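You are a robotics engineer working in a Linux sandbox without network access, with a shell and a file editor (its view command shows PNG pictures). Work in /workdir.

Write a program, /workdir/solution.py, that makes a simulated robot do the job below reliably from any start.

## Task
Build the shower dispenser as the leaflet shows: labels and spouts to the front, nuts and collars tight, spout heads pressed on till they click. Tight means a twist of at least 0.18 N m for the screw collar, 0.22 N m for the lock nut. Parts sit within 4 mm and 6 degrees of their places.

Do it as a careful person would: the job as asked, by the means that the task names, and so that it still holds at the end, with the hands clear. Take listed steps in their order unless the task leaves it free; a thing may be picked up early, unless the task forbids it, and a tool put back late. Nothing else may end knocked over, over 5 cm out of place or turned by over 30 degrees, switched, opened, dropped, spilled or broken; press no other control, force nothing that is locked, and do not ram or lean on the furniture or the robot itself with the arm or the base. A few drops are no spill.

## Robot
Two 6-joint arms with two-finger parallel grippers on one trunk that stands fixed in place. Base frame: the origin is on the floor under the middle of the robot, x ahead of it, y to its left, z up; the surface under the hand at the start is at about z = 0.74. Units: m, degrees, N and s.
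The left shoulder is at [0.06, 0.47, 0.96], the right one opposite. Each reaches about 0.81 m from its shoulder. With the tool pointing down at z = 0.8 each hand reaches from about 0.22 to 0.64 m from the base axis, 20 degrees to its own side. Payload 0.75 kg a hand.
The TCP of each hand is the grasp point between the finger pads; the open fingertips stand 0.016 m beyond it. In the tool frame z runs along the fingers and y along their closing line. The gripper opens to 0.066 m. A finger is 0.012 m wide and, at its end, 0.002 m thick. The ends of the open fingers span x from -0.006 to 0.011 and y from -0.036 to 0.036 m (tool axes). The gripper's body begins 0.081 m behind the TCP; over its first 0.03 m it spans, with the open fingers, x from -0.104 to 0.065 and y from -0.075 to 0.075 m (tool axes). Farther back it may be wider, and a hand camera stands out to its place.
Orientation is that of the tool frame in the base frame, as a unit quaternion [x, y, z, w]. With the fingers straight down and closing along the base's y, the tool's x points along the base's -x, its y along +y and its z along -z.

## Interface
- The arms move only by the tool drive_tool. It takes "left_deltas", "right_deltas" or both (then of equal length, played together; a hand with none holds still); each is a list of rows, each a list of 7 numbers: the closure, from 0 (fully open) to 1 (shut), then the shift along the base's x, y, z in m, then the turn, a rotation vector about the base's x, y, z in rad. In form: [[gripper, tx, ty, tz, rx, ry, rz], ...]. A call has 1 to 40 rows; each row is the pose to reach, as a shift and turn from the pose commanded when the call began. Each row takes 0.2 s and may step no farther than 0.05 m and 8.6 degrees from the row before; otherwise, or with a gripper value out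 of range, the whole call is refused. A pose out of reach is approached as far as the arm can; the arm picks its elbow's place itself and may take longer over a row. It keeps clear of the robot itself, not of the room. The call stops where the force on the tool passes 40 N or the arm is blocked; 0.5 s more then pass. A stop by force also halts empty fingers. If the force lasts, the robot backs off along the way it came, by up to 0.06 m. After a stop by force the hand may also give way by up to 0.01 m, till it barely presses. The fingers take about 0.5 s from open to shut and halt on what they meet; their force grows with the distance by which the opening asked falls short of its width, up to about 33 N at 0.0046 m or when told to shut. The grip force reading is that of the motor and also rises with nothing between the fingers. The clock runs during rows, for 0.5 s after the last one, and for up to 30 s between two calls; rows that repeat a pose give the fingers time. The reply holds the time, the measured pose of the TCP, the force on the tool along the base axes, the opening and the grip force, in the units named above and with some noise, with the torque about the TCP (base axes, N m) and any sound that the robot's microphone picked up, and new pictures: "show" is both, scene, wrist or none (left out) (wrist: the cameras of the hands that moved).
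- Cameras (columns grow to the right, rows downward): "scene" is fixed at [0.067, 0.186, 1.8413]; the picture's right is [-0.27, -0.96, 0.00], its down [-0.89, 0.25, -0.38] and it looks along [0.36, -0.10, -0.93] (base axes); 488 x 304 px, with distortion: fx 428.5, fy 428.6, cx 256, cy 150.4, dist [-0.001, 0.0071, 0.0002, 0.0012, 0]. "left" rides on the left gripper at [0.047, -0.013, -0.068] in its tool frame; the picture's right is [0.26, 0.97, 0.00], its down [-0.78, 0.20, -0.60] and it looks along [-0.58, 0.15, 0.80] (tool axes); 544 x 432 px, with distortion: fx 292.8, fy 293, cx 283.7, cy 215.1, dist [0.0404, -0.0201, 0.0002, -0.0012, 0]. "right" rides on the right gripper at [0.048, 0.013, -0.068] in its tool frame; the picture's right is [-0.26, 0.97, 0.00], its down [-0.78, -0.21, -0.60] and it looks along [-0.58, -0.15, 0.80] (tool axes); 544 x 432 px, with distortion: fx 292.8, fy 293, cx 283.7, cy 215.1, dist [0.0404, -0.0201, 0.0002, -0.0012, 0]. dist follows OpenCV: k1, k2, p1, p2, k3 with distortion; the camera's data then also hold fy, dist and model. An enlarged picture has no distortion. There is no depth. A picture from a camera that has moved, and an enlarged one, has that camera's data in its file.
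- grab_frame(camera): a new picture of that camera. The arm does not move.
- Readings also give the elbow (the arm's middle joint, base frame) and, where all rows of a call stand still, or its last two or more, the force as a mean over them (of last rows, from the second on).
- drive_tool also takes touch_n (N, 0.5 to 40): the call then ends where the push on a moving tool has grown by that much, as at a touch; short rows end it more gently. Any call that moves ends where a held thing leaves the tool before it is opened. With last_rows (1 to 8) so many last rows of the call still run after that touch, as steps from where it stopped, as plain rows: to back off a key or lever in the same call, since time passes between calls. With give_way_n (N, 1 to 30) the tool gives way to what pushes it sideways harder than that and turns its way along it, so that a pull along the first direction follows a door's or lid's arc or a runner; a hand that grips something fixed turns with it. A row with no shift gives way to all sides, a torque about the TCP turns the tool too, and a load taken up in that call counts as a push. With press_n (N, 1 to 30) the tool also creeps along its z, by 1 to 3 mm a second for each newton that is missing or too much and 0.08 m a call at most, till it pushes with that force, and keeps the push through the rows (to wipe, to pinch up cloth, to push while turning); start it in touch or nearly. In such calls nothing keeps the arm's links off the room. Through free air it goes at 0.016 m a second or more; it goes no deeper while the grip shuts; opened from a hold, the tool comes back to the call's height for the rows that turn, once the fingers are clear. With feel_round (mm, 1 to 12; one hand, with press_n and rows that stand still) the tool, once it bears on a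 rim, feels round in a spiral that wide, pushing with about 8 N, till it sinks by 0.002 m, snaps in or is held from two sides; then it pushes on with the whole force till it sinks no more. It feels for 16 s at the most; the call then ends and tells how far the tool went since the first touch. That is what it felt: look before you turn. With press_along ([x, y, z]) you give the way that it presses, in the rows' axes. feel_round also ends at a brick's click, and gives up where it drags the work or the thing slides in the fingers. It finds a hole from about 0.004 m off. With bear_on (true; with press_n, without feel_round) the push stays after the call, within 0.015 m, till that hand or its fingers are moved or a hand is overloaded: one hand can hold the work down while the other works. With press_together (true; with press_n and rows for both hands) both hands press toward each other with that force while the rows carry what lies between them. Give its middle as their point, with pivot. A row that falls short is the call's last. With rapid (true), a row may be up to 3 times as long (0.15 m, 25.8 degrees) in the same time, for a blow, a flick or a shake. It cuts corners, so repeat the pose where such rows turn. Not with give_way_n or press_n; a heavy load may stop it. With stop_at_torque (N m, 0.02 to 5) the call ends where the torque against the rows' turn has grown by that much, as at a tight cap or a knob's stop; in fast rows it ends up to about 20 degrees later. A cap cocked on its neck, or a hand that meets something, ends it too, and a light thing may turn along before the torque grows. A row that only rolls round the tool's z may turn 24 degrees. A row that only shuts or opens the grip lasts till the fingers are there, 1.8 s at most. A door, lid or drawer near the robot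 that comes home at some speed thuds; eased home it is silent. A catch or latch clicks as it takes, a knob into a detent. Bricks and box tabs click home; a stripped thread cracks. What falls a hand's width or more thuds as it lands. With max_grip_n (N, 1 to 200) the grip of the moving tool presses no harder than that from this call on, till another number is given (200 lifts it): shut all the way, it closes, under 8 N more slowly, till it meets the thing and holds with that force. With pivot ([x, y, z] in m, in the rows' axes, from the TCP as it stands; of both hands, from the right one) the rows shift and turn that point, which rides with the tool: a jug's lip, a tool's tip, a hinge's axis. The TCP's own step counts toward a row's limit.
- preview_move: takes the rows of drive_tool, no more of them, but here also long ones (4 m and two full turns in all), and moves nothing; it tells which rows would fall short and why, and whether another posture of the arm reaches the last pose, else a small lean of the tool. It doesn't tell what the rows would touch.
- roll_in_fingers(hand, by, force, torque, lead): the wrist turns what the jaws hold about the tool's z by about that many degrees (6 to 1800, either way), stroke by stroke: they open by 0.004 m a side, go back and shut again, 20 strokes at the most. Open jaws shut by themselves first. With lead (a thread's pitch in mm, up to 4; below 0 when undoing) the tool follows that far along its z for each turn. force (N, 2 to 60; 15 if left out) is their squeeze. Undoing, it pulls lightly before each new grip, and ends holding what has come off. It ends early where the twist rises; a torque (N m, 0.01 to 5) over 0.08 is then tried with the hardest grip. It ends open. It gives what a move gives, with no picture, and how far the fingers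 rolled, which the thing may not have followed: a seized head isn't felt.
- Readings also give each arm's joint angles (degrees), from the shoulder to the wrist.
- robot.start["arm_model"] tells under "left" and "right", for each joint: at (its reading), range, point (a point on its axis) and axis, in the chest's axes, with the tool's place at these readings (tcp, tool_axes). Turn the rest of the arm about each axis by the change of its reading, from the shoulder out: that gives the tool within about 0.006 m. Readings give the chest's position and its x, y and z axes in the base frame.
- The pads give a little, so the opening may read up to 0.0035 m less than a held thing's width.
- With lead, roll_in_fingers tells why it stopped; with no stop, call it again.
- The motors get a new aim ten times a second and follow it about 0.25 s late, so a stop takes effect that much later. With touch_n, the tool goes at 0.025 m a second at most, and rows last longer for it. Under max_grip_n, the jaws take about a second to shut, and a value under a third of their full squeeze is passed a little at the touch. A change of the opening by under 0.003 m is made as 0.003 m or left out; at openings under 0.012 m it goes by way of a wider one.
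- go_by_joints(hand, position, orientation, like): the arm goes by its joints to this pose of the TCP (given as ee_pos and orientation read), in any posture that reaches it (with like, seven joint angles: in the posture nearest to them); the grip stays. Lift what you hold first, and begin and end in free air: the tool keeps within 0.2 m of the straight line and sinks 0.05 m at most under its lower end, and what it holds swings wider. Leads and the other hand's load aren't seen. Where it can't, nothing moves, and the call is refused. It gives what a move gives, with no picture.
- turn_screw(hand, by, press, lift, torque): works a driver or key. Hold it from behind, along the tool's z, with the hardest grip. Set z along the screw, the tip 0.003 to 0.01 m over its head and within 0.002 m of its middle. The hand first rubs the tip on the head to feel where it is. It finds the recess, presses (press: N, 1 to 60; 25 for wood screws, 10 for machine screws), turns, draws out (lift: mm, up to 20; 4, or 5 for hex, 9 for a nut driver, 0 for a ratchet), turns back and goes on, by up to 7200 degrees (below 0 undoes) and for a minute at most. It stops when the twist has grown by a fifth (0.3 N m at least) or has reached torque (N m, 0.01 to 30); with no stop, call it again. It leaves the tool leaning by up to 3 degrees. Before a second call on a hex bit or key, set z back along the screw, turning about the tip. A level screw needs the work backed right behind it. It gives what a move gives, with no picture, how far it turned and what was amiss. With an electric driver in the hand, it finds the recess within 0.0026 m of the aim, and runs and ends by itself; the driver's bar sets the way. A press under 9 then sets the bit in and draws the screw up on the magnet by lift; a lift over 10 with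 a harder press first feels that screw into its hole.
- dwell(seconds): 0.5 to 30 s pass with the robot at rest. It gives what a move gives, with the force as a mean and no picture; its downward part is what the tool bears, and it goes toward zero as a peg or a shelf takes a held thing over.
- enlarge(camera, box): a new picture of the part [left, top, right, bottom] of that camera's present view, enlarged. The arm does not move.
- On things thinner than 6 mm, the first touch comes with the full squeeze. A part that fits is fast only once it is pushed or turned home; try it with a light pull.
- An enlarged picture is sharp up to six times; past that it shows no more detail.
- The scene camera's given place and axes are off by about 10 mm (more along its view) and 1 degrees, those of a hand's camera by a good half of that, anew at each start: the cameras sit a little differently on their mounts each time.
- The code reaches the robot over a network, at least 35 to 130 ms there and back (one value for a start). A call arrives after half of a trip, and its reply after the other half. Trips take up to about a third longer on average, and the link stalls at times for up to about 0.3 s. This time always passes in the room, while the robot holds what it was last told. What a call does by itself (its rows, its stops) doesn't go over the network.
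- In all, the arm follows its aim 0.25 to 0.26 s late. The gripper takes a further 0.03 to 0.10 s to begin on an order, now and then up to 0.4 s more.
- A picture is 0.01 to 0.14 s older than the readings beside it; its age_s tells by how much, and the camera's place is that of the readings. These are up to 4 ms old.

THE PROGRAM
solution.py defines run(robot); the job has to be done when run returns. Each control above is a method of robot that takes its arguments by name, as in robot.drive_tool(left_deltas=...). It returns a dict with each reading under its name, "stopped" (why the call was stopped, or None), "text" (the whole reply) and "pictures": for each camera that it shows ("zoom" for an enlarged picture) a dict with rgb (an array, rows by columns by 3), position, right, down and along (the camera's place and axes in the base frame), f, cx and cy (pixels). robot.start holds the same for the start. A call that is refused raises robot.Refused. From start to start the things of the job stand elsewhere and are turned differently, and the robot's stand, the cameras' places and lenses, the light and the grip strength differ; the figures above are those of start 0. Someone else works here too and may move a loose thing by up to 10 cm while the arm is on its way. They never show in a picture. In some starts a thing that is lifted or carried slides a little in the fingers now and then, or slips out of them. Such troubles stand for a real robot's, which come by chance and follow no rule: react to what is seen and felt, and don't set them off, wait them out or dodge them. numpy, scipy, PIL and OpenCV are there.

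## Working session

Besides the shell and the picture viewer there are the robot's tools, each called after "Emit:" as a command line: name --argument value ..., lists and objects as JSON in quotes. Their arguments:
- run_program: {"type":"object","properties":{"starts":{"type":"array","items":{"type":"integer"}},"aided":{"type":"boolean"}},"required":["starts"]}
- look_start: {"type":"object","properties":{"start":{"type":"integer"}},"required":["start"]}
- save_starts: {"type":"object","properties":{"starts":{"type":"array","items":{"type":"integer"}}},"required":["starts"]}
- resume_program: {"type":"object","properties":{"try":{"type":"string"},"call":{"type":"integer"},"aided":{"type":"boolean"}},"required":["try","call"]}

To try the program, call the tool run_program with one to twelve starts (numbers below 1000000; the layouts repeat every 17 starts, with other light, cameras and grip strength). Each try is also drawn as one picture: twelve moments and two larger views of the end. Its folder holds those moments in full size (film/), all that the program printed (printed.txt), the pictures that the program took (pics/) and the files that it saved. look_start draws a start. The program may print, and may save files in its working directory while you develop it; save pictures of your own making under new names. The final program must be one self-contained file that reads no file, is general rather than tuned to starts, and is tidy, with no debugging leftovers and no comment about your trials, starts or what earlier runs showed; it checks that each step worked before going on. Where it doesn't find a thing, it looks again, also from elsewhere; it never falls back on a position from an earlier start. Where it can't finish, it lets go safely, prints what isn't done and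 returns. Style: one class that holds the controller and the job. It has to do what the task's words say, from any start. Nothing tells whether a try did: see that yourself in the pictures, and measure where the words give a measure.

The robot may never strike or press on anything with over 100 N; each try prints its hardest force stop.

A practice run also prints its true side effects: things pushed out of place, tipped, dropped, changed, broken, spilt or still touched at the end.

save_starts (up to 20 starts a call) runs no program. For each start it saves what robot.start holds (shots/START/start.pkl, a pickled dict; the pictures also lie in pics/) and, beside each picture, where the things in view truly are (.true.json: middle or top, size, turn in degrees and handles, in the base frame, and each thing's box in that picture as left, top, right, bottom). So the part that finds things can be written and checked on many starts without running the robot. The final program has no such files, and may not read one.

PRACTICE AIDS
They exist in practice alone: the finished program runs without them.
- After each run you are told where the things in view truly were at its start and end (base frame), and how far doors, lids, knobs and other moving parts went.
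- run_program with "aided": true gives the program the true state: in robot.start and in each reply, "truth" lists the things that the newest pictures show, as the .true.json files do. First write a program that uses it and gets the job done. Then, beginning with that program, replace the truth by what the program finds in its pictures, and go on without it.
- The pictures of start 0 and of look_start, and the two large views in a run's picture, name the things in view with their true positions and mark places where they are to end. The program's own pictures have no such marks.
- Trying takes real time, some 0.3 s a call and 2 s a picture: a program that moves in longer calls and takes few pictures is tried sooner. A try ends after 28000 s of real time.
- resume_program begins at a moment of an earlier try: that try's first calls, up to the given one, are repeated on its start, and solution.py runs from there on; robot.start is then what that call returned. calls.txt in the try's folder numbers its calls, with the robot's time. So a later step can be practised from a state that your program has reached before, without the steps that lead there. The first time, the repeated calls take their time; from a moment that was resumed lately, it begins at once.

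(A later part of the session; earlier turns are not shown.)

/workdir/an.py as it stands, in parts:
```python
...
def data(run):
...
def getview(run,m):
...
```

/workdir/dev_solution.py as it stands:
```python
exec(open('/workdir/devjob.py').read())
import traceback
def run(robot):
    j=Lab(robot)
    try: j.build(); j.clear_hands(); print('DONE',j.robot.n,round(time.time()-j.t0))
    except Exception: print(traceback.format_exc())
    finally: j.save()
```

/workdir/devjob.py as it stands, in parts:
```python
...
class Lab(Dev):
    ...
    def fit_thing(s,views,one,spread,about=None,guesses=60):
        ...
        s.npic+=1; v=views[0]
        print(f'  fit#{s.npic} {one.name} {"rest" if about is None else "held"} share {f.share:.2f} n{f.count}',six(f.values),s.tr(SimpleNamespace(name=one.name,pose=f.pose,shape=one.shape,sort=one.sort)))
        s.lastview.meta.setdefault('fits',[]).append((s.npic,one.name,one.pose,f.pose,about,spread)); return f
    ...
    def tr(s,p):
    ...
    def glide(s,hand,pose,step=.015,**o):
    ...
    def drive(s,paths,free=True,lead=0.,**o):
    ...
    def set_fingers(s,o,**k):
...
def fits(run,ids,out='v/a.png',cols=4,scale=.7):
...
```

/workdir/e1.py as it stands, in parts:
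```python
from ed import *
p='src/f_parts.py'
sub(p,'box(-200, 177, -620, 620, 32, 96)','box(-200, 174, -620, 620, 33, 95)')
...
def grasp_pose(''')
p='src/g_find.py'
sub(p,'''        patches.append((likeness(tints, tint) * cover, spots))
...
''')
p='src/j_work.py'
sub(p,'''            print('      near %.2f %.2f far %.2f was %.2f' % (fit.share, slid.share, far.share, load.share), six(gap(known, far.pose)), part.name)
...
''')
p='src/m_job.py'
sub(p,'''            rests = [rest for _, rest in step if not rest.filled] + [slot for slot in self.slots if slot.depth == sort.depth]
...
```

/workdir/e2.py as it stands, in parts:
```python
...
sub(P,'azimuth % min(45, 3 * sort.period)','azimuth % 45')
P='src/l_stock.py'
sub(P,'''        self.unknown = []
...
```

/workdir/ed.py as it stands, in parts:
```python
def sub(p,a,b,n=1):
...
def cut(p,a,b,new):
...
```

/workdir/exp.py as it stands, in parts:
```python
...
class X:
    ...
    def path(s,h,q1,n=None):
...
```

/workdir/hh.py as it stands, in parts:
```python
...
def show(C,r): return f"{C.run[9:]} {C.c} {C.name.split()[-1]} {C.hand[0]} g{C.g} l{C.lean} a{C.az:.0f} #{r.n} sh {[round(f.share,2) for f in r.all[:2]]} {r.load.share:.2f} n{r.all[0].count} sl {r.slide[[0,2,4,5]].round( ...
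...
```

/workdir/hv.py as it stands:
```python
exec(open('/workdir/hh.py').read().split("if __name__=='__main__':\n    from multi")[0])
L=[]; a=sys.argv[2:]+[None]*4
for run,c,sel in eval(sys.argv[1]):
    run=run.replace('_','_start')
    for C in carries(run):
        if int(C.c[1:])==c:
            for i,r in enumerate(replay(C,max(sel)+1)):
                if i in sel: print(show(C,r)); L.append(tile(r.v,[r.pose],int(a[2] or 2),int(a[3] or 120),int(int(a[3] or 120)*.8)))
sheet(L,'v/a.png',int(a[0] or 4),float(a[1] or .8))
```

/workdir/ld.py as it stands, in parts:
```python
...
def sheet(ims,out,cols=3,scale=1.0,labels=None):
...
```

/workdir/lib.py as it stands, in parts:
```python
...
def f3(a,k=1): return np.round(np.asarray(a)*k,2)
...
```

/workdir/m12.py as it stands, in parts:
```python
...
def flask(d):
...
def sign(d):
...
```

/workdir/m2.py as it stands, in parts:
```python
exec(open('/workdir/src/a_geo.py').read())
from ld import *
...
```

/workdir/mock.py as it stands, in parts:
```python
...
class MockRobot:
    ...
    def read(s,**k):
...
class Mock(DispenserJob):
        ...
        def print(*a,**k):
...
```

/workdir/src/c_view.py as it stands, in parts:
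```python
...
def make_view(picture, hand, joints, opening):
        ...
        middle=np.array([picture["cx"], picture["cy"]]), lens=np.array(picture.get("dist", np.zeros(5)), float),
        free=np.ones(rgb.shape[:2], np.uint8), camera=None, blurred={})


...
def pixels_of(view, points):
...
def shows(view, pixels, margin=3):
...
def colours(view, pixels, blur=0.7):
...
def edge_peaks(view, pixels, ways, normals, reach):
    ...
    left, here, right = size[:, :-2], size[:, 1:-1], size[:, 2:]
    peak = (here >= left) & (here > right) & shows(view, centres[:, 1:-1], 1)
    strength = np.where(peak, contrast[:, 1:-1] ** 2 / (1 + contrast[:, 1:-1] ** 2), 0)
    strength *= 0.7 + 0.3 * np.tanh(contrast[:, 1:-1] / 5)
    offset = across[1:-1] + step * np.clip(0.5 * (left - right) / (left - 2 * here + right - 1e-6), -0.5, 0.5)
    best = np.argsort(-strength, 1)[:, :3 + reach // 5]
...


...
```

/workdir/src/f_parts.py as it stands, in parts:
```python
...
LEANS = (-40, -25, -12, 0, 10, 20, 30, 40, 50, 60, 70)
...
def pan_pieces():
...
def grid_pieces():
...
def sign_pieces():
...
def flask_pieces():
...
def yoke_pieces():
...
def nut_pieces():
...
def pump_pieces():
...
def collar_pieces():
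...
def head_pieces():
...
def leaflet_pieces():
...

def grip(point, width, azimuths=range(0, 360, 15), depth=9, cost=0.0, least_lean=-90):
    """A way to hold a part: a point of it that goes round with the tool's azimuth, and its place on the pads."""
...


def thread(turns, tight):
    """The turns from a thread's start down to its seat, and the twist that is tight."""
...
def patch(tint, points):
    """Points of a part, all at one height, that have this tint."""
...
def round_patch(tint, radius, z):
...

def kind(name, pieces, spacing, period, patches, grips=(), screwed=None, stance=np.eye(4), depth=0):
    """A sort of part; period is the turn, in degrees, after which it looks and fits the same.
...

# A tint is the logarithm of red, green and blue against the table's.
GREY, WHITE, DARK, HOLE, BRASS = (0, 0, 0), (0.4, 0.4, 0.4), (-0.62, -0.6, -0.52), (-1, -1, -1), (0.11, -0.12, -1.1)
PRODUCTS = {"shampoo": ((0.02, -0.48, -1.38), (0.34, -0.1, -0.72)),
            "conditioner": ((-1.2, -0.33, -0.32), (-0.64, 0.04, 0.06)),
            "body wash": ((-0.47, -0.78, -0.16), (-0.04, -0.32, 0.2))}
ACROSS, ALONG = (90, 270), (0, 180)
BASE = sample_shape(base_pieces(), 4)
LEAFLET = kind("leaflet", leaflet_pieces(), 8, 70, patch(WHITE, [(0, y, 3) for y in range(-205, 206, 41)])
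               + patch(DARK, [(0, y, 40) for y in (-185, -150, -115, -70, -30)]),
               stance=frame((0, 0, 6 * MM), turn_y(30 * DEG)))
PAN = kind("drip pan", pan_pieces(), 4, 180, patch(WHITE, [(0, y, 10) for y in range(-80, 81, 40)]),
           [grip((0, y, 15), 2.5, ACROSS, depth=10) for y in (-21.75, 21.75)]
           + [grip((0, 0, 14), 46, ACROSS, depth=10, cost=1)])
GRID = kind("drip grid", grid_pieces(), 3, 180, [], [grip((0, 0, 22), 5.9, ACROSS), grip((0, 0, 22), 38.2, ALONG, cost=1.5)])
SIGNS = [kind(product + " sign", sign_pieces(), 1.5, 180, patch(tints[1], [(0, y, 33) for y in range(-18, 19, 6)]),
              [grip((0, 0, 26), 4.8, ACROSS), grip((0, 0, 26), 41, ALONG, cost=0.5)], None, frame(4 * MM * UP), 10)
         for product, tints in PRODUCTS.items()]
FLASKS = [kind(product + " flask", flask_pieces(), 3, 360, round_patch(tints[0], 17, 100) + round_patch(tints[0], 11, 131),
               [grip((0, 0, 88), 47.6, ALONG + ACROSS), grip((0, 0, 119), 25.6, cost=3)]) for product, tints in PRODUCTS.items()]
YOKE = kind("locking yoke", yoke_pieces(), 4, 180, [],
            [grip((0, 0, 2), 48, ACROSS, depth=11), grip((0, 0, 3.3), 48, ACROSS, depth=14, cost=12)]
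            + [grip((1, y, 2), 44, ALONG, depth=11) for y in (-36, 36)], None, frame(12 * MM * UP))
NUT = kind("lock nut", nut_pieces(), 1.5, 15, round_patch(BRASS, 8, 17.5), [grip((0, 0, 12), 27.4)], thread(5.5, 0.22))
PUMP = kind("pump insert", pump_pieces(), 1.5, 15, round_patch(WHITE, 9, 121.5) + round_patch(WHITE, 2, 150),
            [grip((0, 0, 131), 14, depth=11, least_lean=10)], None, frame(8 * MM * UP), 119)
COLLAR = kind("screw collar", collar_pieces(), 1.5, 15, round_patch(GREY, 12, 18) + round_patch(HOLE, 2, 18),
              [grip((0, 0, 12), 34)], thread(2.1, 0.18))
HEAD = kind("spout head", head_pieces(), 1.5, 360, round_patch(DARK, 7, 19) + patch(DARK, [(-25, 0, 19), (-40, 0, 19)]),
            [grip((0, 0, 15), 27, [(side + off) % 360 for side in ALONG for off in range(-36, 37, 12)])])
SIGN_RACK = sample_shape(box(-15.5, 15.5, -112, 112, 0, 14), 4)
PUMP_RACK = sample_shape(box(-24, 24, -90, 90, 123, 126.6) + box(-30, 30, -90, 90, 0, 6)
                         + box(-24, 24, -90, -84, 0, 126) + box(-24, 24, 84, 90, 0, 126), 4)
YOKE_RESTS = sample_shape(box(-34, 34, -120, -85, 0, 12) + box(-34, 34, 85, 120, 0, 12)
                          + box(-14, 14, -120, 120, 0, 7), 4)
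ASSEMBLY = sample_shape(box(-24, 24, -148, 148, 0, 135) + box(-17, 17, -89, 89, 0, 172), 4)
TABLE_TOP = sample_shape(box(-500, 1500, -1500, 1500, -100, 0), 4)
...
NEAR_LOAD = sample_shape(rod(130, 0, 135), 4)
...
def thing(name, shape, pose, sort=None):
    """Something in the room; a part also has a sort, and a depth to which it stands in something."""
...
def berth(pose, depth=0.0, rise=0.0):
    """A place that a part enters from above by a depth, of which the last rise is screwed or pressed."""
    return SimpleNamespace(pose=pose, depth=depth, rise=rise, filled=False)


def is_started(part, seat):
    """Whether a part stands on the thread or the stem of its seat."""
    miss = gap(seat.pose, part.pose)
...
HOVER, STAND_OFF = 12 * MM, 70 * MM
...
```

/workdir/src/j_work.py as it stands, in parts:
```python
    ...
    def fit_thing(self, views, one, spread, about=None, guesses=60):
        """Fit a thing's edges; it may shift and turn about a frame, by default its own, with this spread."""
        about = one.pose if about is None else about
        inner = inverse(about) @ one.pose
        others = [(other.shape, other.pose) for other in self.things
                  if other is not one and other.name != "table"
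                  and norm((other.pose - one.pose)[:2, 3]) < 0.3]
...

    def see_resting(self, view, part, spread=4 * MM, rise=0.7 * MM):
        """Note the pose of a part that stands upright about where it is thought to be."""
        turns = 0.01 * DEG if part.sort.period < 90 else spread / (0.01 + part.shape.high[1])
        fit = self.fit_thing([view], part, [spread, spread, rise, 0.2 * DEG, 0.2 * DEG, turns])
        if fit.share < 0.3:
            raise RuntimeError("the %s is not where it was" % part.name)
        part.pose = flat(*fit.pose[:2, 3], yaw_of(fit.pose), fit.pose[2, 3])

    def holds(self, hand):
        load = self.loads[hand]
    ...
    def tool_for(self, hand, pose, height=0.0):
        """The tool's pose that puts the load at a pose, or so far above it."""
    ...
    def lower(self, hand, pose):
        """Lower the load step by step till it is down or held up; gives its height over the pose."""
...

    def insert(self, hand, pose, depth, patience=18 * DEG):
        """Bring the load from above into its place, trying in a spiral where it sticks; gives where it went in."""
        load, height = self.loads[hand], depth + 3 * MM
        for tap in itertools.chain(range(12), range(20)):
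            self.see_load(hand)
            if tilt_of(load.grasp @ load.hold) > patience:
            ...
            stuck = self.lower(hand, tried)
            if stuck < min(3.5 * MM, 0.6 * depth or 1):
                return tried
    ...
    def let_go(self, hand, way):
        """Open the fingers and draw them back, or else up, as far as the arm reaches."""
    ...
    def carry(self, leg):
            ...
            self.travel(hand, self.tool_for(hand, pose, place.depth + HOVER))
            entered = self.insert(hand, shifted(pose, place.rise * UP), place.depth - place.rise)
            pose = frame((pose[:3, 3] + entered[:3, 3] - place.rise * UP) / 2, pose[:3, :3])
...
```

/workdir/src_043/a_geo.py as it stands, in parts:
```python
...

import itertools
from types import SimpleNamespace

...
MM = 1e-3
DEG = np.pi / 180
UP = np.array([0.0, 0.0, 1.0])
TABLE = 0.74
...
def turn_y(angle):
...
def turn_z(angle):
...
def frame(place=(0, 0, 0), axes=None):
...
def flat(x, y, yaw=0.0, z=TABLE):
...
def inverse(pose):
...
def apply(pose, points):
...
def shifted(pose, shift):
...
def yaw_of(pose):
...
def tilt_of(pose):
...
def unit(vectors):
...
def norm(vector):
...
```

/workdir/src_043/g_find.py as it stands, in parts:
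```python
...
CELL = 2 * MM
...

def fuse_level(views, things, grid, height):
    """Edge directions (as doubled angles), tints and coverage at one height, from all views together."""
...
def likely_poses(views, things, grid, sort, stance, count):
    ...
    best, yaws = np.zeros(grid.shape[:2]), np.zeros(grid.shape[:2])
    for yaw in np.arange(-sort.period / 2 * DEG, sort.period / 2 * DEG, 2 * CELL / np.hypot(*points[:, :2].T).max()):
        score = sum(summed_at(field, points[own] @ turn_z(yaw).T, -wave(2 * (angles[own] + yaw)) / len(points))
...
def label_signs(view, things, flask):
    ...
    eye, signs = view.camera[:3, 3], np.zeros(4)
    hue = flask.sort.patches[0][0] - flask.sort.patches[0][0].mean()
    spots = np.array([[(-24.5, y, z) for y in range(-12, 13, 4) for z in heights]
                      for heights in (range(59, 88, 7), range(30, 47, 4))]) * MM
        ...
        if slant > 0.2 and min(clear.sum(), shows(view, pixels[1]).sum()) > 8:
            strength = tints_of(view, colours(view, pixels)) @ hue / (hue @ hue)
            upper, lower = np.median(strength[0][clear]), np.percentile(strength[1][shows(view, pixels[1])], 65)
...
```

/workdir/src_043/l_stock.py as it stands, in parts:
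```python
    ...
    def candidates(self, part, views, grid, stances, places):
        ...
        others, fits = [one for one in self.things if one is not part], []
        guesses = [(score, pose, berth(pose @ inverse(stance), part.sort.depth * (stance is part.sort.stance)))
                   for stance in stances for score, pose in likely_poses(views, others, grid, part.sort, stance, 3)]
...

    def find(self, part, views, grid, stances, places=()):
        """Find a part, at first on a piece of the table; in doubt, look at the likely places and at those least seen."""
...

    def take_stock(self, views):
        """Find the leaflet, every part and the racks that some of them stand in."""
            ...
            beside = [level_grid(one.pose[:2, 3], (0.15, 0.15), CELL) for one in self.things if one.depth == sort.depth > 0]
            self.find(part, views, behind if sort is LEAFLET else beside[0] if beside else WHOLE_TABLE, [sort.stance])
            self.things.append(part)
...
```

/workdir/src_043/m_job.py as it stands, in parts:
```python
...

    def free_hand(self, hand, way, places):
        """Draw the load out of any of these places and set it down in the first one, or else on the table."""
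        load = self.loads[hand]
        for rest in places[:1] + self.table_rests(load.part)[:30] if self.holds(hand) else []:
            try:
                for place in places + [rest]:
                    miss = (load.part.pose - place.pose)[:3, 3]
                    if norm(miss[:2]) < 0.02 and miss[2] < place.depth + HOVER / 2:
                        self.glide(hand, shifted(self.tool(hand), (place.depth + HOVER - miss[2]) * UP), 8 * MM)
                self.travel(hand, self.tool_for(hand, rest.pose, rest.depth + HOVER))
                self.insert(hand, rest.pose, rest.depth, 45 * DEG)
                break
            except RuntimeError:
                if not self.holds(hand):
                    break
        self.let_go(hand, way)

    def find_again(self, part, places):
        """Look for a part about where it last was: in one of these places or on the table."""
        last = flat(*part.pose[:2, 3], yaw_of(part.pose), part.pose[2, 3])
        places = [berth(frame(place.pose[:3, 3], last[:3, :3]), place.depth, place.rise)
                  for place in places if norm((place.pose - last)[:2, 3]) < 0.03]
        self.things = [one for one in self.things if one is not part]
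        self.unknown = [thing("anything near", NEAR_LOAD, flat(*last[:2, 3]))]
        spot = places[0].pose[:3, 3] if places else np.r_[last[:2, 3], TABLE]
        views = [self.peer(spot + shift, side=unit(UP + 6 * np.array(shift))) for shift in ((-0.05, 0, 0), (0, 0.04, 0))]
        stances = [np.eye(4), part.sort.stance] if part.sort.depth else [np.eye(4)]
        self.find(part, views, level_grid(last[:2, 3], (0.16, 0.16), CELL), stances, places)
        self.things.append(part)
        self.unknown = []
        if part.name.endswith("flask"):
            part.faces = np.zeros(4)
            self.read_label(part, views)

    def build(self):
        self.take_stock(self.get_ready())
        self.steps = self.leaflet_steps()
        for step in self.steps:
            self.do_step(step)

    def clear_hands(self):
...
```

```bash
cd /workdir && cp -r src /tmp/src_pre && python - <<'E'
from ed import *
sub('src/c_view.py','''free=np.ones(rgb.shape[:2], np.uint8), camera=None, blurred={})''','''free=np.ones(rgb.shape[:2], np.uint8), wanted=None, camera=None, blurred={})''')
sub('src/c_view.py','''    peak = (here >= left) & (here > right) & shows(view, centres[:, 1:-1], 1)
''','''    peak = (here >= left) & (here > right) & shows(view, centres[:, 1:-1], 1)
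    if view.wanted is not None:
        peak &= cv2.remap(view.wanted, centres[:, 1:-1].astype(np.float32), None, cv2.INTER_NEAREST) > 0
''')
sub('src/g_find.py','''def fuse_level(''','''def hue_strength(view, rgb, sort):
    """How strongly colours have the hue of a coloured part: 0 for grey, 1 for its own."""
    hue = sort.patches[0][0] - sort.patches[0][0].mean()
    return tints_of(view, rgb) @ hue / (hue @ hue)


def with_hue(view, sort):
    """The view with edges wanted only where they border on the hue of a sign."""
    strong = hue_strength(view, cv2.blur(view.rgb.astype(np.float32), (3, 3)), sort) > 0.4
    return SimpleNamespace(**{**vars(view), "wanted": cv2.dilate(np.uint8(strong), np.ones((5, 5)))})


def fuse_level(''')
sub('src/g_find.py','''    hue = flask.sort.patches[0][0] - flask.sort.patches[0][0].mean()
''','')
sub('src/g_find.py','''tints_of(view, colours(view, pixels)) @ hue / (hue @ hue)''','''hue_strength(view, colours(view, pixels), flask.sort)''')
sub('src/j_work.py','''        inner = inverse(about) @ one.pose
''','''        inner = inverse(about) @ one.pose
        views = [with_hue(view, one.sort) for view in views] if one.name.endswith("sign") else views
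''')
E
OMP_NUM_THREADS=1 python hh.py '0[34][73]_*' sign 6 3.5 | cut -c1-150 | head -12;  python hv.py "[('043_122',3,[0,1,2,3])]" 4 .7 2 150
```

```text
sign 214 z rms new/old 1.07 2.66 tilt err 0.77 yaw 0.56
114 c03 sign l g5 l-20 a270 #28 sh [0.62, 0.63] 0.62 n51 sl [ 0.1 -1.  -0.4  0. ] tilt 0/0 te [-5.1  0.7 -4.7] y-1
114 c03 sign l g5 l-20 a270 #29 sh [0.63, 0.63] 0.63 n51 sl [ 0.2 -1.  -0.4  0.1] tilt 0/0 te [-5.1  0.6 -4.6] y-1
122 c03 sign r g41 l-35 a180 #24 sh [0.61, 0.84] 0.84 n82 sl [-0.2  5.2  2.7 -0.2] tilt 3/0 te [-1.   0.5 -4.2] y-1
122 c03 sign r g41 l-35 a180 #27 sh [0.7, 0.7] 0.74 n40 sl [-0.7  2.4 11.8 -0.2] tilt 7/2 te [-2.4  0.7 -0.4] y-1
122 c03 sign r g41 l-35 a180 #28 sh [0.71, 0.69] 0.71 n40 sl [-0.6  2.4 11.8 -0.2] tilt 6/2 te [-2.2  0.9 -0.7] y-1
122 c03 sign r g41 l-35 a180 #24 sh [0.61, 0.84] 0.84 n82 sl [-0.2  5.2  2.7 -0.2] tilt 3/0 te [-1.   0.5 -4.2] y-1
122 c03 sign r g41 l-35 a180 #25 sh [0.79, 0.88] 0.79 n75 sl [-0.2  5.4  2.7 -0.2] tilt 1/2 te [-1.3  0.7 -3.4] y-1
122 c03 sign r g41 l-35 a180 #26 sh [0.81, 0.82] 0.81 n40 sl [-0.2  5.3  2.7 -0.1] tilt 2/4 te [-1.4  0.5 -3.3] y-1
122 c03 sign r g41 l-35 a180 #27 sh [0.7, 0.7] 0.74 n40 sl [-0.7  2.4 11.8 -0.2] tilt 7/2 te [-2.4  0.7 -0.4] y-1
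```

```bash
cd /workdir && cat > t74.py <<'E'
exec(open('/workdir/hh.py').read().split("if __name__=='__main__':\n    from multi")[0])
L=[]
for run in ('043_start117','043_start118','043_start119','043_start120','043_start121','043_start123','043_start124'):
    D=data(run); ck=pickle.load(open(_g.glob(f'runs/{run}/c00*')[0],'rb'))
    for t in ck['things']:
        if t.name.endswith('sign'):
            best=[]
            for m in D['views'][:75]:
                if m['camera'] is None or m['call']>ck['ncall']: continue
                e=apply(inverse(t.pose),m['camera'][:3,3]); v=SimpleNamespace(**m); u=pixels_of(v,apply(t.pose,(0,0,.02)))
                if (u>30).all() and (u<v.size-30).all() and m['call']>40: best.append((abs(unit(e)[0])/norm(e),m,np.sign(e[0])))
            b=max(best,key=lambda b:b[0]); v=getview(run,b[1]); v.camera=None
            j=DispenserJob.__new__(DispenserJob); j.__dict__.update(ck); j.locate_view(v)
            z,y=np.mgrid[38:-4:-.2,-24:24:.2]; P=np.stack([0*y+b[2]*2.4,y*b[2],z],-1)*MM
            im=gam(colours(v,pixels_of(v,apply(t.pose,P)),.3).astype(np.uint8)).copy()
            for zz in (0,10,17,24,34): cv2.line(im,(0,int((38-zz)*5)),(14,int((38-zz)*5)),(255,0,0))
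            L.append(im)
sheet(L[:18],'v/a.png',6,1)
E
python t74.py
```

```text
(no output)
```

View /workdir/v/a.png

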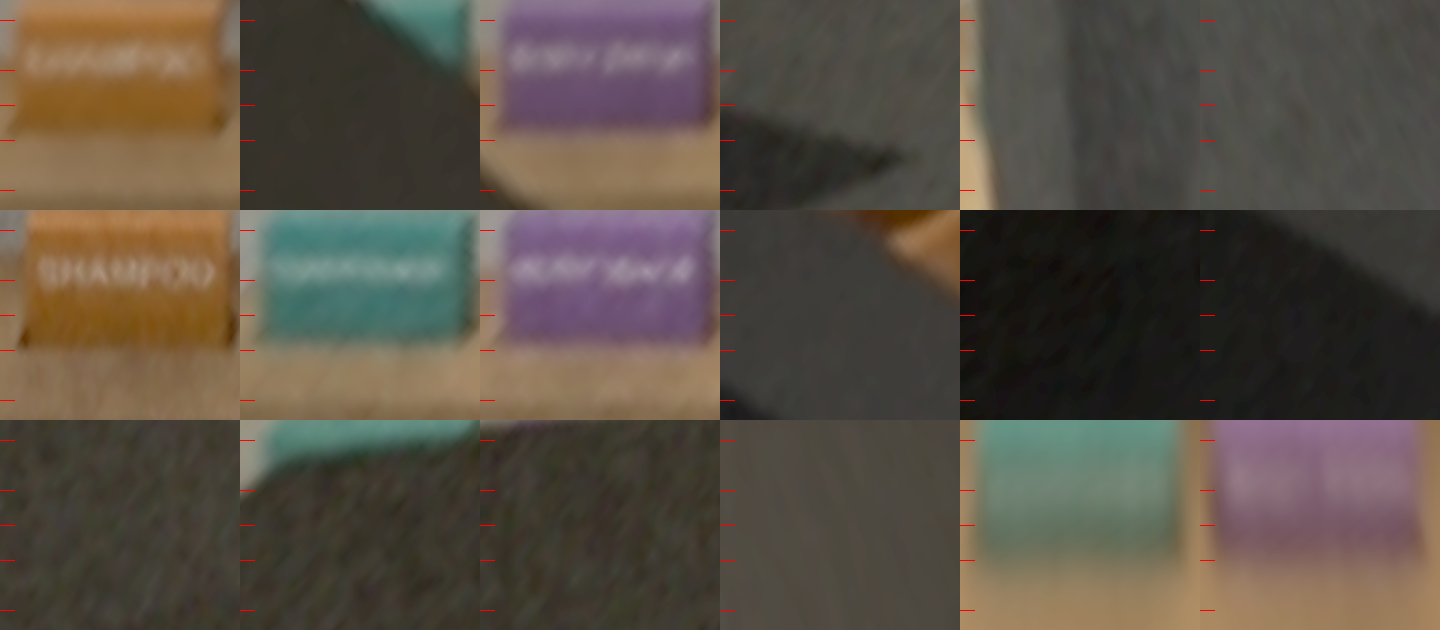

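```bash
cd /workdir && python - <<'E'
from ed import *
p='src/f_parts.py'
cut(p,'def grip(','def thread(','''def grip(point, width, azimuths=range(0, 360, 15), depth=9, cost=0.0, leans=(-90, 90)):
    """A way to hold a part: a point of it that goes round with the tool's azimuth, and its place on the pads."""
    is_round = len(azimuths) > 4
    leans = [lean for lean in (LEANS if is_round else range(-55, 71, 5)) if leans[0] <= lean <= leans[1]]
    return SimpleNamespace(point=np.array(point) * MM, width=width * MM, azimuths=azimuths, is_round=is_round,
                           cost=cost, leans=leans, pads=np.array([3, 0, depth]) * MM)


''')
cut(p,'def kind(','# A tint is','''def stance(height=0.0, tilt=0.0, back=0.0):
    """A pose over a point of the table: raised, tipped over by degrees and set back."""
    return frame(np.array([-back, 0, height]) * MM, turn_y(tilt * DEG))


def kind(name, pieces, spacing, period, patches, grips=(), screwed=None, stances=None, depth=0):
    """A sort of part; period is the turn, in degrees, after which it looks and fits the same.

    It is laid out in the first of its stances, standing in its rack by a depth; a fall leaves it in any of them.
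    """
    return SimpleNamespace(name=name, shape=sample_shape(pieces, spacing), period=period, patches=patches, grips=grips,
                           thread=screwed, stances=stances or [stance()], depth=depth * MM)


''')
cut(p,'LEAFLET = kind','SIGN_RACK =','''LEAFLET = kind("leaflet", leaflet_pieces(), 8, 70, patch(WHITE, [(0, y, 3) for y in range(-205, 206, 41)])
               + patch(DARK, [(0, y, 40) for y in (-185, -150, -115, -70, -30)]), stances=[stance(6, 30)])
PAN = kind("drip pan", pan_pieces(), 4, 180, patch(WHITE, [(0, y, 10) for y in range(-80, 81, 40)]),
           [grip((0, y, 15), 2.5, ACROSS, depth=10) for y in (-21.75, 21.75)]
           + [grip((0, 0, 14), 46, ACROSS, depth=10, cost=1)])
GRID = kind("drip grid", grid_pieces(), 3, 180, [],
            [grip((0, 0, 22), 5.9, ACROSS), grip((0, 0, 22), 38.2, ALONG, cost=1.5)])
SIGNS = [kind(product + " sign", sign_pieces(), 1.5, 180, patch(tints[1], [(0, y, 33) for y in range(-18, 19, 6)]),
              [grip((0, 0, 26), 4.8, ACROSS), grip((0, 0, 26), 41, ALONG, cost=0.5, leans=(-10, 90)),
               grip((-1, 0, 26), 41, ALONG, depth=14, cost=8, leans=(40, 90))],
              stances=[stance(4), stance(2.4, 90, 17), stance(16.4, 90, 17)], depth=10)
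         for product, tints in PRODUCTS.items()]
FLASKS = [kind(product + " flask", flask_pieces(), 3, 360, round_patch(tints[0], 17, 100) + round_patch(tints[0], 11, 131),
               [grip((0, 0, 88), 47.6, ALONG + ACROSS), grip((0, 0, 119), 25.6, cost=3)],
               stances=[stance(), stance(24, 90, 65)])
          for product, tints in PRODUCTS.items()]
YOKE = kind("locking yoke", yoke_pieces(), 4, 180, [],
            [grip((0, 0, 2), 48, ACROSS, depth=11), grip((0, 0, 3.3), 48, ACROSS, depth=14, cost=12)]
            + [grip((1, y, 2), 44, ALONG, depth=11) for y in (-36, 36)], stances=[stance(12), stance()])
NUT = kind("lock nut", nut_pieces(), 1.5, 15, round_patch(BRASS, 8, 17.5), [grip((0, 0, 12), 27.4)], thread(5.5, 0.22))
PUMP = kind("pump insert", pump_pieces(), 1.5, 15, round_patch(WHITE, 9, 121.5) + round_patch(WHITE, 2, 150),
            [grip((0, 0, 131), 14, depth=11, leans=(10, 90))], stances=[stance(8), stance(2.4, 85, 76)], depth=119)
COLLAR = kind("screw collar", collar_pieces(), 1.5, 15, round_patch(GREY, 12, 18) + round_patch(HOLE, 2, 18),
              [grip((0, 0, 12), 34)], thread(2.1, 0.18))
HEAD = kind("spout head", head_pieces(), 1.5, 360, round_patch(DARK, 7, 19) + patch(DARK, [(-25, 0, 19), (-40, 0, 19)]),
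            [grip((0, 0, 15), 27, [(side + off) % 360 for side in ALONG for off in offs], leans=leans)
             for offs, leans in ((range(-24, 25, 12), (-90, 90)), ((-36, -30, 30, 36), (-12, 20)))])
''')
sub(p,'''def is_started(''','''def is_lying(pose):
    return tilt_of(pose) > 35 * DEG


def yaw_spread(part, spread):
    """How far a resting part may be turned when its ends are off by a spread; next to nothing if that cannot show."""
    if is_lying(part.pose):
        return spread / (0.01 + part.shape.high[2] / 2)
    return spread / (0.01 + part.shape.high[1]) if part.sort.period > 60 else 0.01 * DEG


def is_started(''')
p='src/g_find.py'
sub(p,'''    for yaw in np.arange(-sort.period / 2 * DEG, sort.period / 2 * DEG, 2 * CELL / np.hypot(*points[:, :2].T).max()):''','''    half = np.pi if is_lying(stance) else sort.period / 2 * DEG
    for yaw in np.arange(-half, half, 2 * CELL / np.hypot(*points[:, :2].T).max()):''')
p='src/j_work.py'
cut(p,'    def see_resting(','    def holds(','''    def see_resting(self, view, part, spread=4 * MM, rise=0.7 * MM):
        """Note the pose of a part that rests about where it is thought to be."""
        spreads = [spread, spread, rise, 0.2 * DEG, 0.2 * DEG, yaw_spread(part, spread)]
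        fit = self.fit_thing([view], part, spreads, frame(part.pose[:3, 3]))
        if fit.share < 0.3:
            raise RuntimeError("the %s is not where it was" % part.name)
        part.pose = frame(fit.pose[:3, 3], turn_z(fit.values[5]) @ part.pose[:3, :3])

''')
sub(p,'''    def insert(self, hand, pose, depth, patience=18 * DEG):
        """Bring the load from above into its place, trying in a spiral where it sticks; gives where it went in."""
        load, height = self.loads[hand], depth + 3 * MM
        for tap in itertools.chain(range(12), range(20)):
''','''    def insert(self, hand, pose, depth, short, patience=18 * DEG):
        """Bring the load down into a place until it is less than short of it, trying in a spiral where it sticks.

        It ends where the load has tipped by more than its patience, and gives where the load went in.
        """
        load, height = self.loads[hand], depth + 3 * MM
        for tap in itertools.chain(range(12), range(20)) if depth else range(2):
''')
sub(p,'''            if stuck < min(3.5 * MM, 0.6 * depth or 1):''','''            if stuck < short:''')
sub(p,'''            entered = self.insert(hand, shifted(pose, place.rise * UP), place.depth - place.rise)''','''            entered = self.insert(hand, shifted(pose, place.rise * UP), place.depth - place.rise, place.short)''')
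sub('src/f_parts.py','''    """A place that a part enters from above by a depth, of which the last rise is screwed or pressed."""
    return SimpleNamespace(pose=pose, depth=depth, rise=rise, filled=False)''','''    """A place that a part enters from above by a depth, of which the last rise is screwed or pressed.

    A part that is less than short of the bottom has found its way in.
    """
    short = 3.2 * MM if rise else np.clip(0.42 * depth, 3.5 * MM, 6 * MM)
    return SimpleNamespace(pose=pose, depth=depth, rise=rise, short=short, filled=False)''')
p='src/l_stock.py'
cut(p,'        guesses = [(score','    def find(','''        guesses = [(score, pose, berth(pose @ inverse(stance), part.sort.depth * (stance is stances[0])))
                   for stance in stances for score, pose in likely_poses(views, others, grid, part.sort, stance, 3)]
        guesses += [(0.25, shifted(place.pose, place.rise / 2 * UP), place) for place in places]
        for score, part.pose, place in guesses:
            spread = [2 * MM, 2 * MM + 0.05 * part.shape.high[1], 0.7 * MM + place.rise / 2, 0.01 * DEG, 0.01 * DEG,
                      yaw_spread(part, 1.3 * MM)]
            fit = self.fit_thing(best_views(views, others, part, 4), part, spread, place.pose)
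            fit.worth, fit.depth = score * fit.share * (fit.share > 0.36), place.depth
            fits.append(fit)
        return sorted(fits, key=lambda fit: -fit.worth * fit.share)

''')
sub(p,'[sort.stance])','sort.stances[:1])')
sub(p,'''    def take_stock(''','''    def read_sign(self, sign):
        """Take the end of a lying sign that bears the pale lettering as its top."""
        view = self.peer(apply(sign.pose, 17 * MM * UP))
        self.see_resting(view, sign)
        bands = [[(2.4 * sign.pose[2, 0], y, z) for y in range(-16, 17) for z in heights] for heights in ((24, 27), (7, 10))]
        top, foot = colours(view, pixels_of(view, apply(sign.pose, np.array(bands) * MM))).mean((1, 2))
        if foot > top:
            sign.pose = sign.pose @ frame(34 * MM * UP, turn_y(np.pi))

    def take_stock(''')
p='src/m_job.py'
cut(p,'    def free_hand(','    def build(','''    def free_hand(self, hand, way, places):
        """Draw the load out of any of these places and set it down: in the first one, on the table, or where it is."""
        part, stops = self.loads[hand].part if self.loads[hand] else None, 0
        for rest in places[:1] + self.table_rests(part)[:30] if self.holds(hand) else []:
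            try:
                for place in places + [rest]:
                    miss = (part.pose - place.pose)[:3, 3]
                    if norm(miss[:2]) < 0.02 and miss[2] < place.depth + HOVER / 2:
                        self.glide(hand, shifted(self.tool(hand), (place.depth + HOVER - miss[2]) * UP), 8 * MM)
                self.travel(hand, self.tool_for(hand, rest.pose, rest.depth + HOVER))
                self.insert(hand, rest.pose, rest.depth, rest.short, 45 * DEG)
                return self.let_go(hand, way)
            except RuntimeError:
                stops += bool(self.reply["stopped"])
                if stops > 1 or not self.holds(hand):
                    break
        if self.holds(hand):
            with contextlib.suppress(RuntimeError):
                self.lower(hand, shifted(part.pose, (TABLE - part.pose[2, 3]) * UP))
        self.let_go(hand, way)

    def find_again(self, part, places):
        """Look for a part about where it last was: in one of these places or on the table."""
        last = part.pose[:3, 3]
        places = [berth(frame(place.pose[:3, 3], turn_z(yaw_of(part.pose))), place.depth, place.rise)
                  for place in places if norm(place.pose[:2, 3] - last[:2]) < 0.03 and not is_lying(place.pose)]
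        self.things = [one for one in self.things if one is not part]
        self.unknown = [thing("anything near", NEAR_LOAD, flat(*last[:2]))]
        spot = places[0].pose[:3, 3] if places else np.r_[last[:2], TABLE]
        views = [self.peer(spot + shift, side=unit(UP + 6 * np.array(shift))) for shift in ((-0.05, 0, 0), (0, 0.04, 0))]
        self.find(part, views, level_grid(last[:2], (0.16, 0.16), CELL), part.sort.stances, places)
        self.things.append(part)
        self.unknown = []
        if part.name.endswith("flask"):
            part.faces = np.zeros(4)
            self.read_label(part, views)
        elif part.name.endswith("sign") and is_lying(part.pose):
            self.read_sign(part)

''')
sub('src/a_geo.py','import itertools\n','import contextlib\nimport itertools\n')
sub('devjob.py','''{"rest" if about is None else "held"}''','''rest''')
E
grep -n "stance\b" src/*.py | grep -v "stance(" | head -20; grep -n "\.stance\b" *.py | head
```

```text
src/g_find.py:107:def likely_poses(views, things, grid, sort, stance, count):
src/g_find.py:108:    """The best scores and poses of a part in this stance, by its level edges and its tints."""
src/g_find.py:109:    points, ways = visible_edges(sort.shape, stance, UP)
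src/g_find.py:110:    points, ways = apply(stance, points), ways @ stance[:3, :3].T
src/g_find.py:120:        spots = apply(stance, spots)
src/g_find.py:126:    half = np.pi if is_lying(stance) else sort.period / 2 * DEG
src/g_find.py:137:        found.append((best[cell], flat(*grid[cell], yaws[cell]) @ stance))
src/h_ctrl.py:129:    def viewpoint(self, hand, point, axes, distance, slope=(-0.02, -0.42)):
src/h_ctrl.py:130:        """The pose with these axes from which the camera shows a point at this distance and slope."""
src/h_ctrl.py:131:        spot = apply(self.mount(hand), unit(np.r_[slope, 1.0]) * distance)
src/l_stock.py:20:        guesses = [(score, pose, berth(pose @ inverse(stance), part.sort.depth * (stance is stances[0])))
src/l_stock.py:21:                   for stance in stances for score, pose in likely_poses(views, others, grid, part.sort, stance, 3)]
t24.py:15:        F=likely_poses(V,j.things,G,k,k.stance,n+1); o=''
t26.py:6:        F=likely_poses(V,j.things,G if k is not LEAFLET else level_grid(j.base[:2,3]+(.2,0),(.16,.4),CELL),k,k.stance,n+1); o=''
t26.py:9:            f=j.fit_thing(U,p,[2*MM,2*MM if k is not LEAFLET else .02,.7*MM,.1*DEG,.1*DEG,.01*DEG if k.period<60 else 2*MM/k.shape.high[1]/2],P@inverse(k.stance)); p.pose=P=f.pose
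```

```bash
cd /workdir && sed -i 's/\bstance(/posed(/g' src/f_parts.py && grep -n "posed(" src/*.py | wc -l && cat >> devjob.py <<'E'
class Dropper(Lab):
    """dev: lets each part fall once at the start of its way"""
    kinds=('sign','flask','nut','collar','head','yoke','grid','pan'); armed=False
    def pick(s,leg):
        super().pick(leg); p=leg.part; s.armed=p.name.split()[-1] in s.kinds and not getattr(p,'dropped',False); p.dropped=True
    def travel(s,hand,goal):
        if not (s.armed and s.loads[hand]): return super().travel(hand,goal)
        s.armed=False; L=s.loads[hand]; q=s.joints_for(hand,goal); path=None if q is None else s.route(hand,s.joints[hand],q)
        if path is None: return super().travel(hand,goal)
        k=int(s.random.integers(1,3)); f=s.robot.drive_tool; z0=L.part.pose[2,3]
        def g(**kw):
            for r in kw[hand+'_deltas'][k:]: r[0]=max(0,1-(L.way.width+.008)/.066)
            return f(**kw)
        s.robot.drive_tool=g
        try: s.drive({hand:path[:4]})
        finally: del s.robot.drive_tool
        s.set_fingers({hand:0}); print('DROPPED',L.part.name,'row',k); raise RuntimeError('dropped')
    def find_again(s,p,places):
        try: super().find_again(p,places); print('FOUND',p.name,f3(p.pose[:3,3],1e3),'tilt',round(tilt_of(p.pose)/DEG),s.tr(p))
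        except RuntimeError as e:
            print('LOST',p.name,[(t['centre'],t.get('tilt',0)) for t in s.truth if t['name']==p.name]); s.unknown=[]; raise
    def do_step(s,step):
        while not all(seat.filled for _,seat in step):
            try: super().do_step(step)
            except RuntimeError as e:
                sort,seat=next(x for x in step if not x[1].filled); seat.filled=True; print('SKIPPED',sort.name,e)
                if 'flask' in sort.name or 'yoke' in sort.name: raise
E
sed -e 's/j=Lab(robot)/j=Dropper(robot)/' dev_solution.py > drop_solution.py; cat t70.py; python t70.py "[100,101]" 9 2>&1 | cut -c1-900
```

```text
7
exec(open('/workdir/t33.py').read().split("\nif __name__=='__main__':\n    j=from")[0])
import traceback
for n in eval(sys.argv[1]):
    j=from_ck(_g.glob(f'runs/03[27]_start{n}/c00*')[0],n); t0=time.time(); print('\nstart',n,'layout',n%17)
    try:
        for st in j.leaflet_steps()[:int(sys.argv[2])]: j.do_step(st)
    except Exception: print(traceback.format_exc()[-900:])
    print('\n cpu',round(time.time()-t0),'sim',round(j.robot.t),'calls',j.robot.n,'pics',j.robot.np)

start 100 layout 15
pan l g2 lean-5 az270>90 c0.7 |                                     ~~~~~~~~~^^^^
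  File "SRC", line 1962, in do_step
    self.try_leg(leg, step)
    ~~~~~~~~~~~~^^^^^^^^^^^
  File "SRC", line 1944, in try_leg
    self.carry(leg)
    ~~~~~~~~~~^^^^^
  File "<string>", line 35, in carry
  File "SRC", line 1691, in carry
    self.pick(leg)
    ~~~~~~~~~^^^^^
  File "SRC", line 1609, in pick
    self.grasp(leg)
    ~~~~~~~~~~^^^^^
  File "SRC", line 1599, in grasp
    self.reach_for(leg)
    ~~~~~~~~~~~~~~^^^^^
  File "SRC", line 1586, in reach_for
    self.see_resting(self.peer(part.pose[:3, 3], [hand]), part)
    ~~~~~~~~~~~~~~~~^^^^^^^^^^^^^^^^^^^^^^^^^^^^^^^^^^^^^^^^^^^
  File "SRC", line 1539, in see_resting
    part.pose = frame(fit.pose[:3, 3], turn_z(fit.values[5]) @ part.pose[:3, :3])
                                              ^^^^^^^^^^
AttributeError: 'types.SimpleNamespace' object has no attribute 'values'


 cpu 4 sim 7 calls 2 pics 1

start 101 layout 16
pan l g2 lean-10 az270>90 c0.9 |                                     ~~~~~~~~~^^^^
  File "SRC", line 1962, in do_step
    self.try_leg(leg, step)
    ~~~~~~~~~~~~^^^^^^^^^^^
  File "SRC", line 1944, in try_leg
    self.carry(leg)
    ~~~~~~~~~~^^^^^
  File "<string>", line 35, in carry
  File "SRC", line 1691, in carry
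    self.pick(leg)
    ~~~~~~~~~^^^^^
  File "SRC", line 1609, in pick
    self.grasp(leg)
    ~~~~~~~~~~^^^^^
  File "SRC", line 1599, in grasp
    self.reach_for(leg)
    ~~~~~~~~~~~~~~^^^^^
  File "SRC", line 1586, in reach_for
    self.see_resting(self.peer(part.pose[:3, 3], [hand]), part)
    ~~~~~~~~~~~~~~~~^^^^^^^^^^^^^^^^^^^^^^^^^^^^^^^^^^^^^^^^^^^
  File "SRC", line 1539, in see_resting
    part.pose = frame(fit.pose[:3, 3], turn_z(fit.values[5]) @ part.pose[:3, :3])
                                              ^^^^^^^^^^
AttributeError: 'types.SimpleNamespace' object has no attribute 'values'


 cpu 3 sim 5 calls 3 pics 1
```

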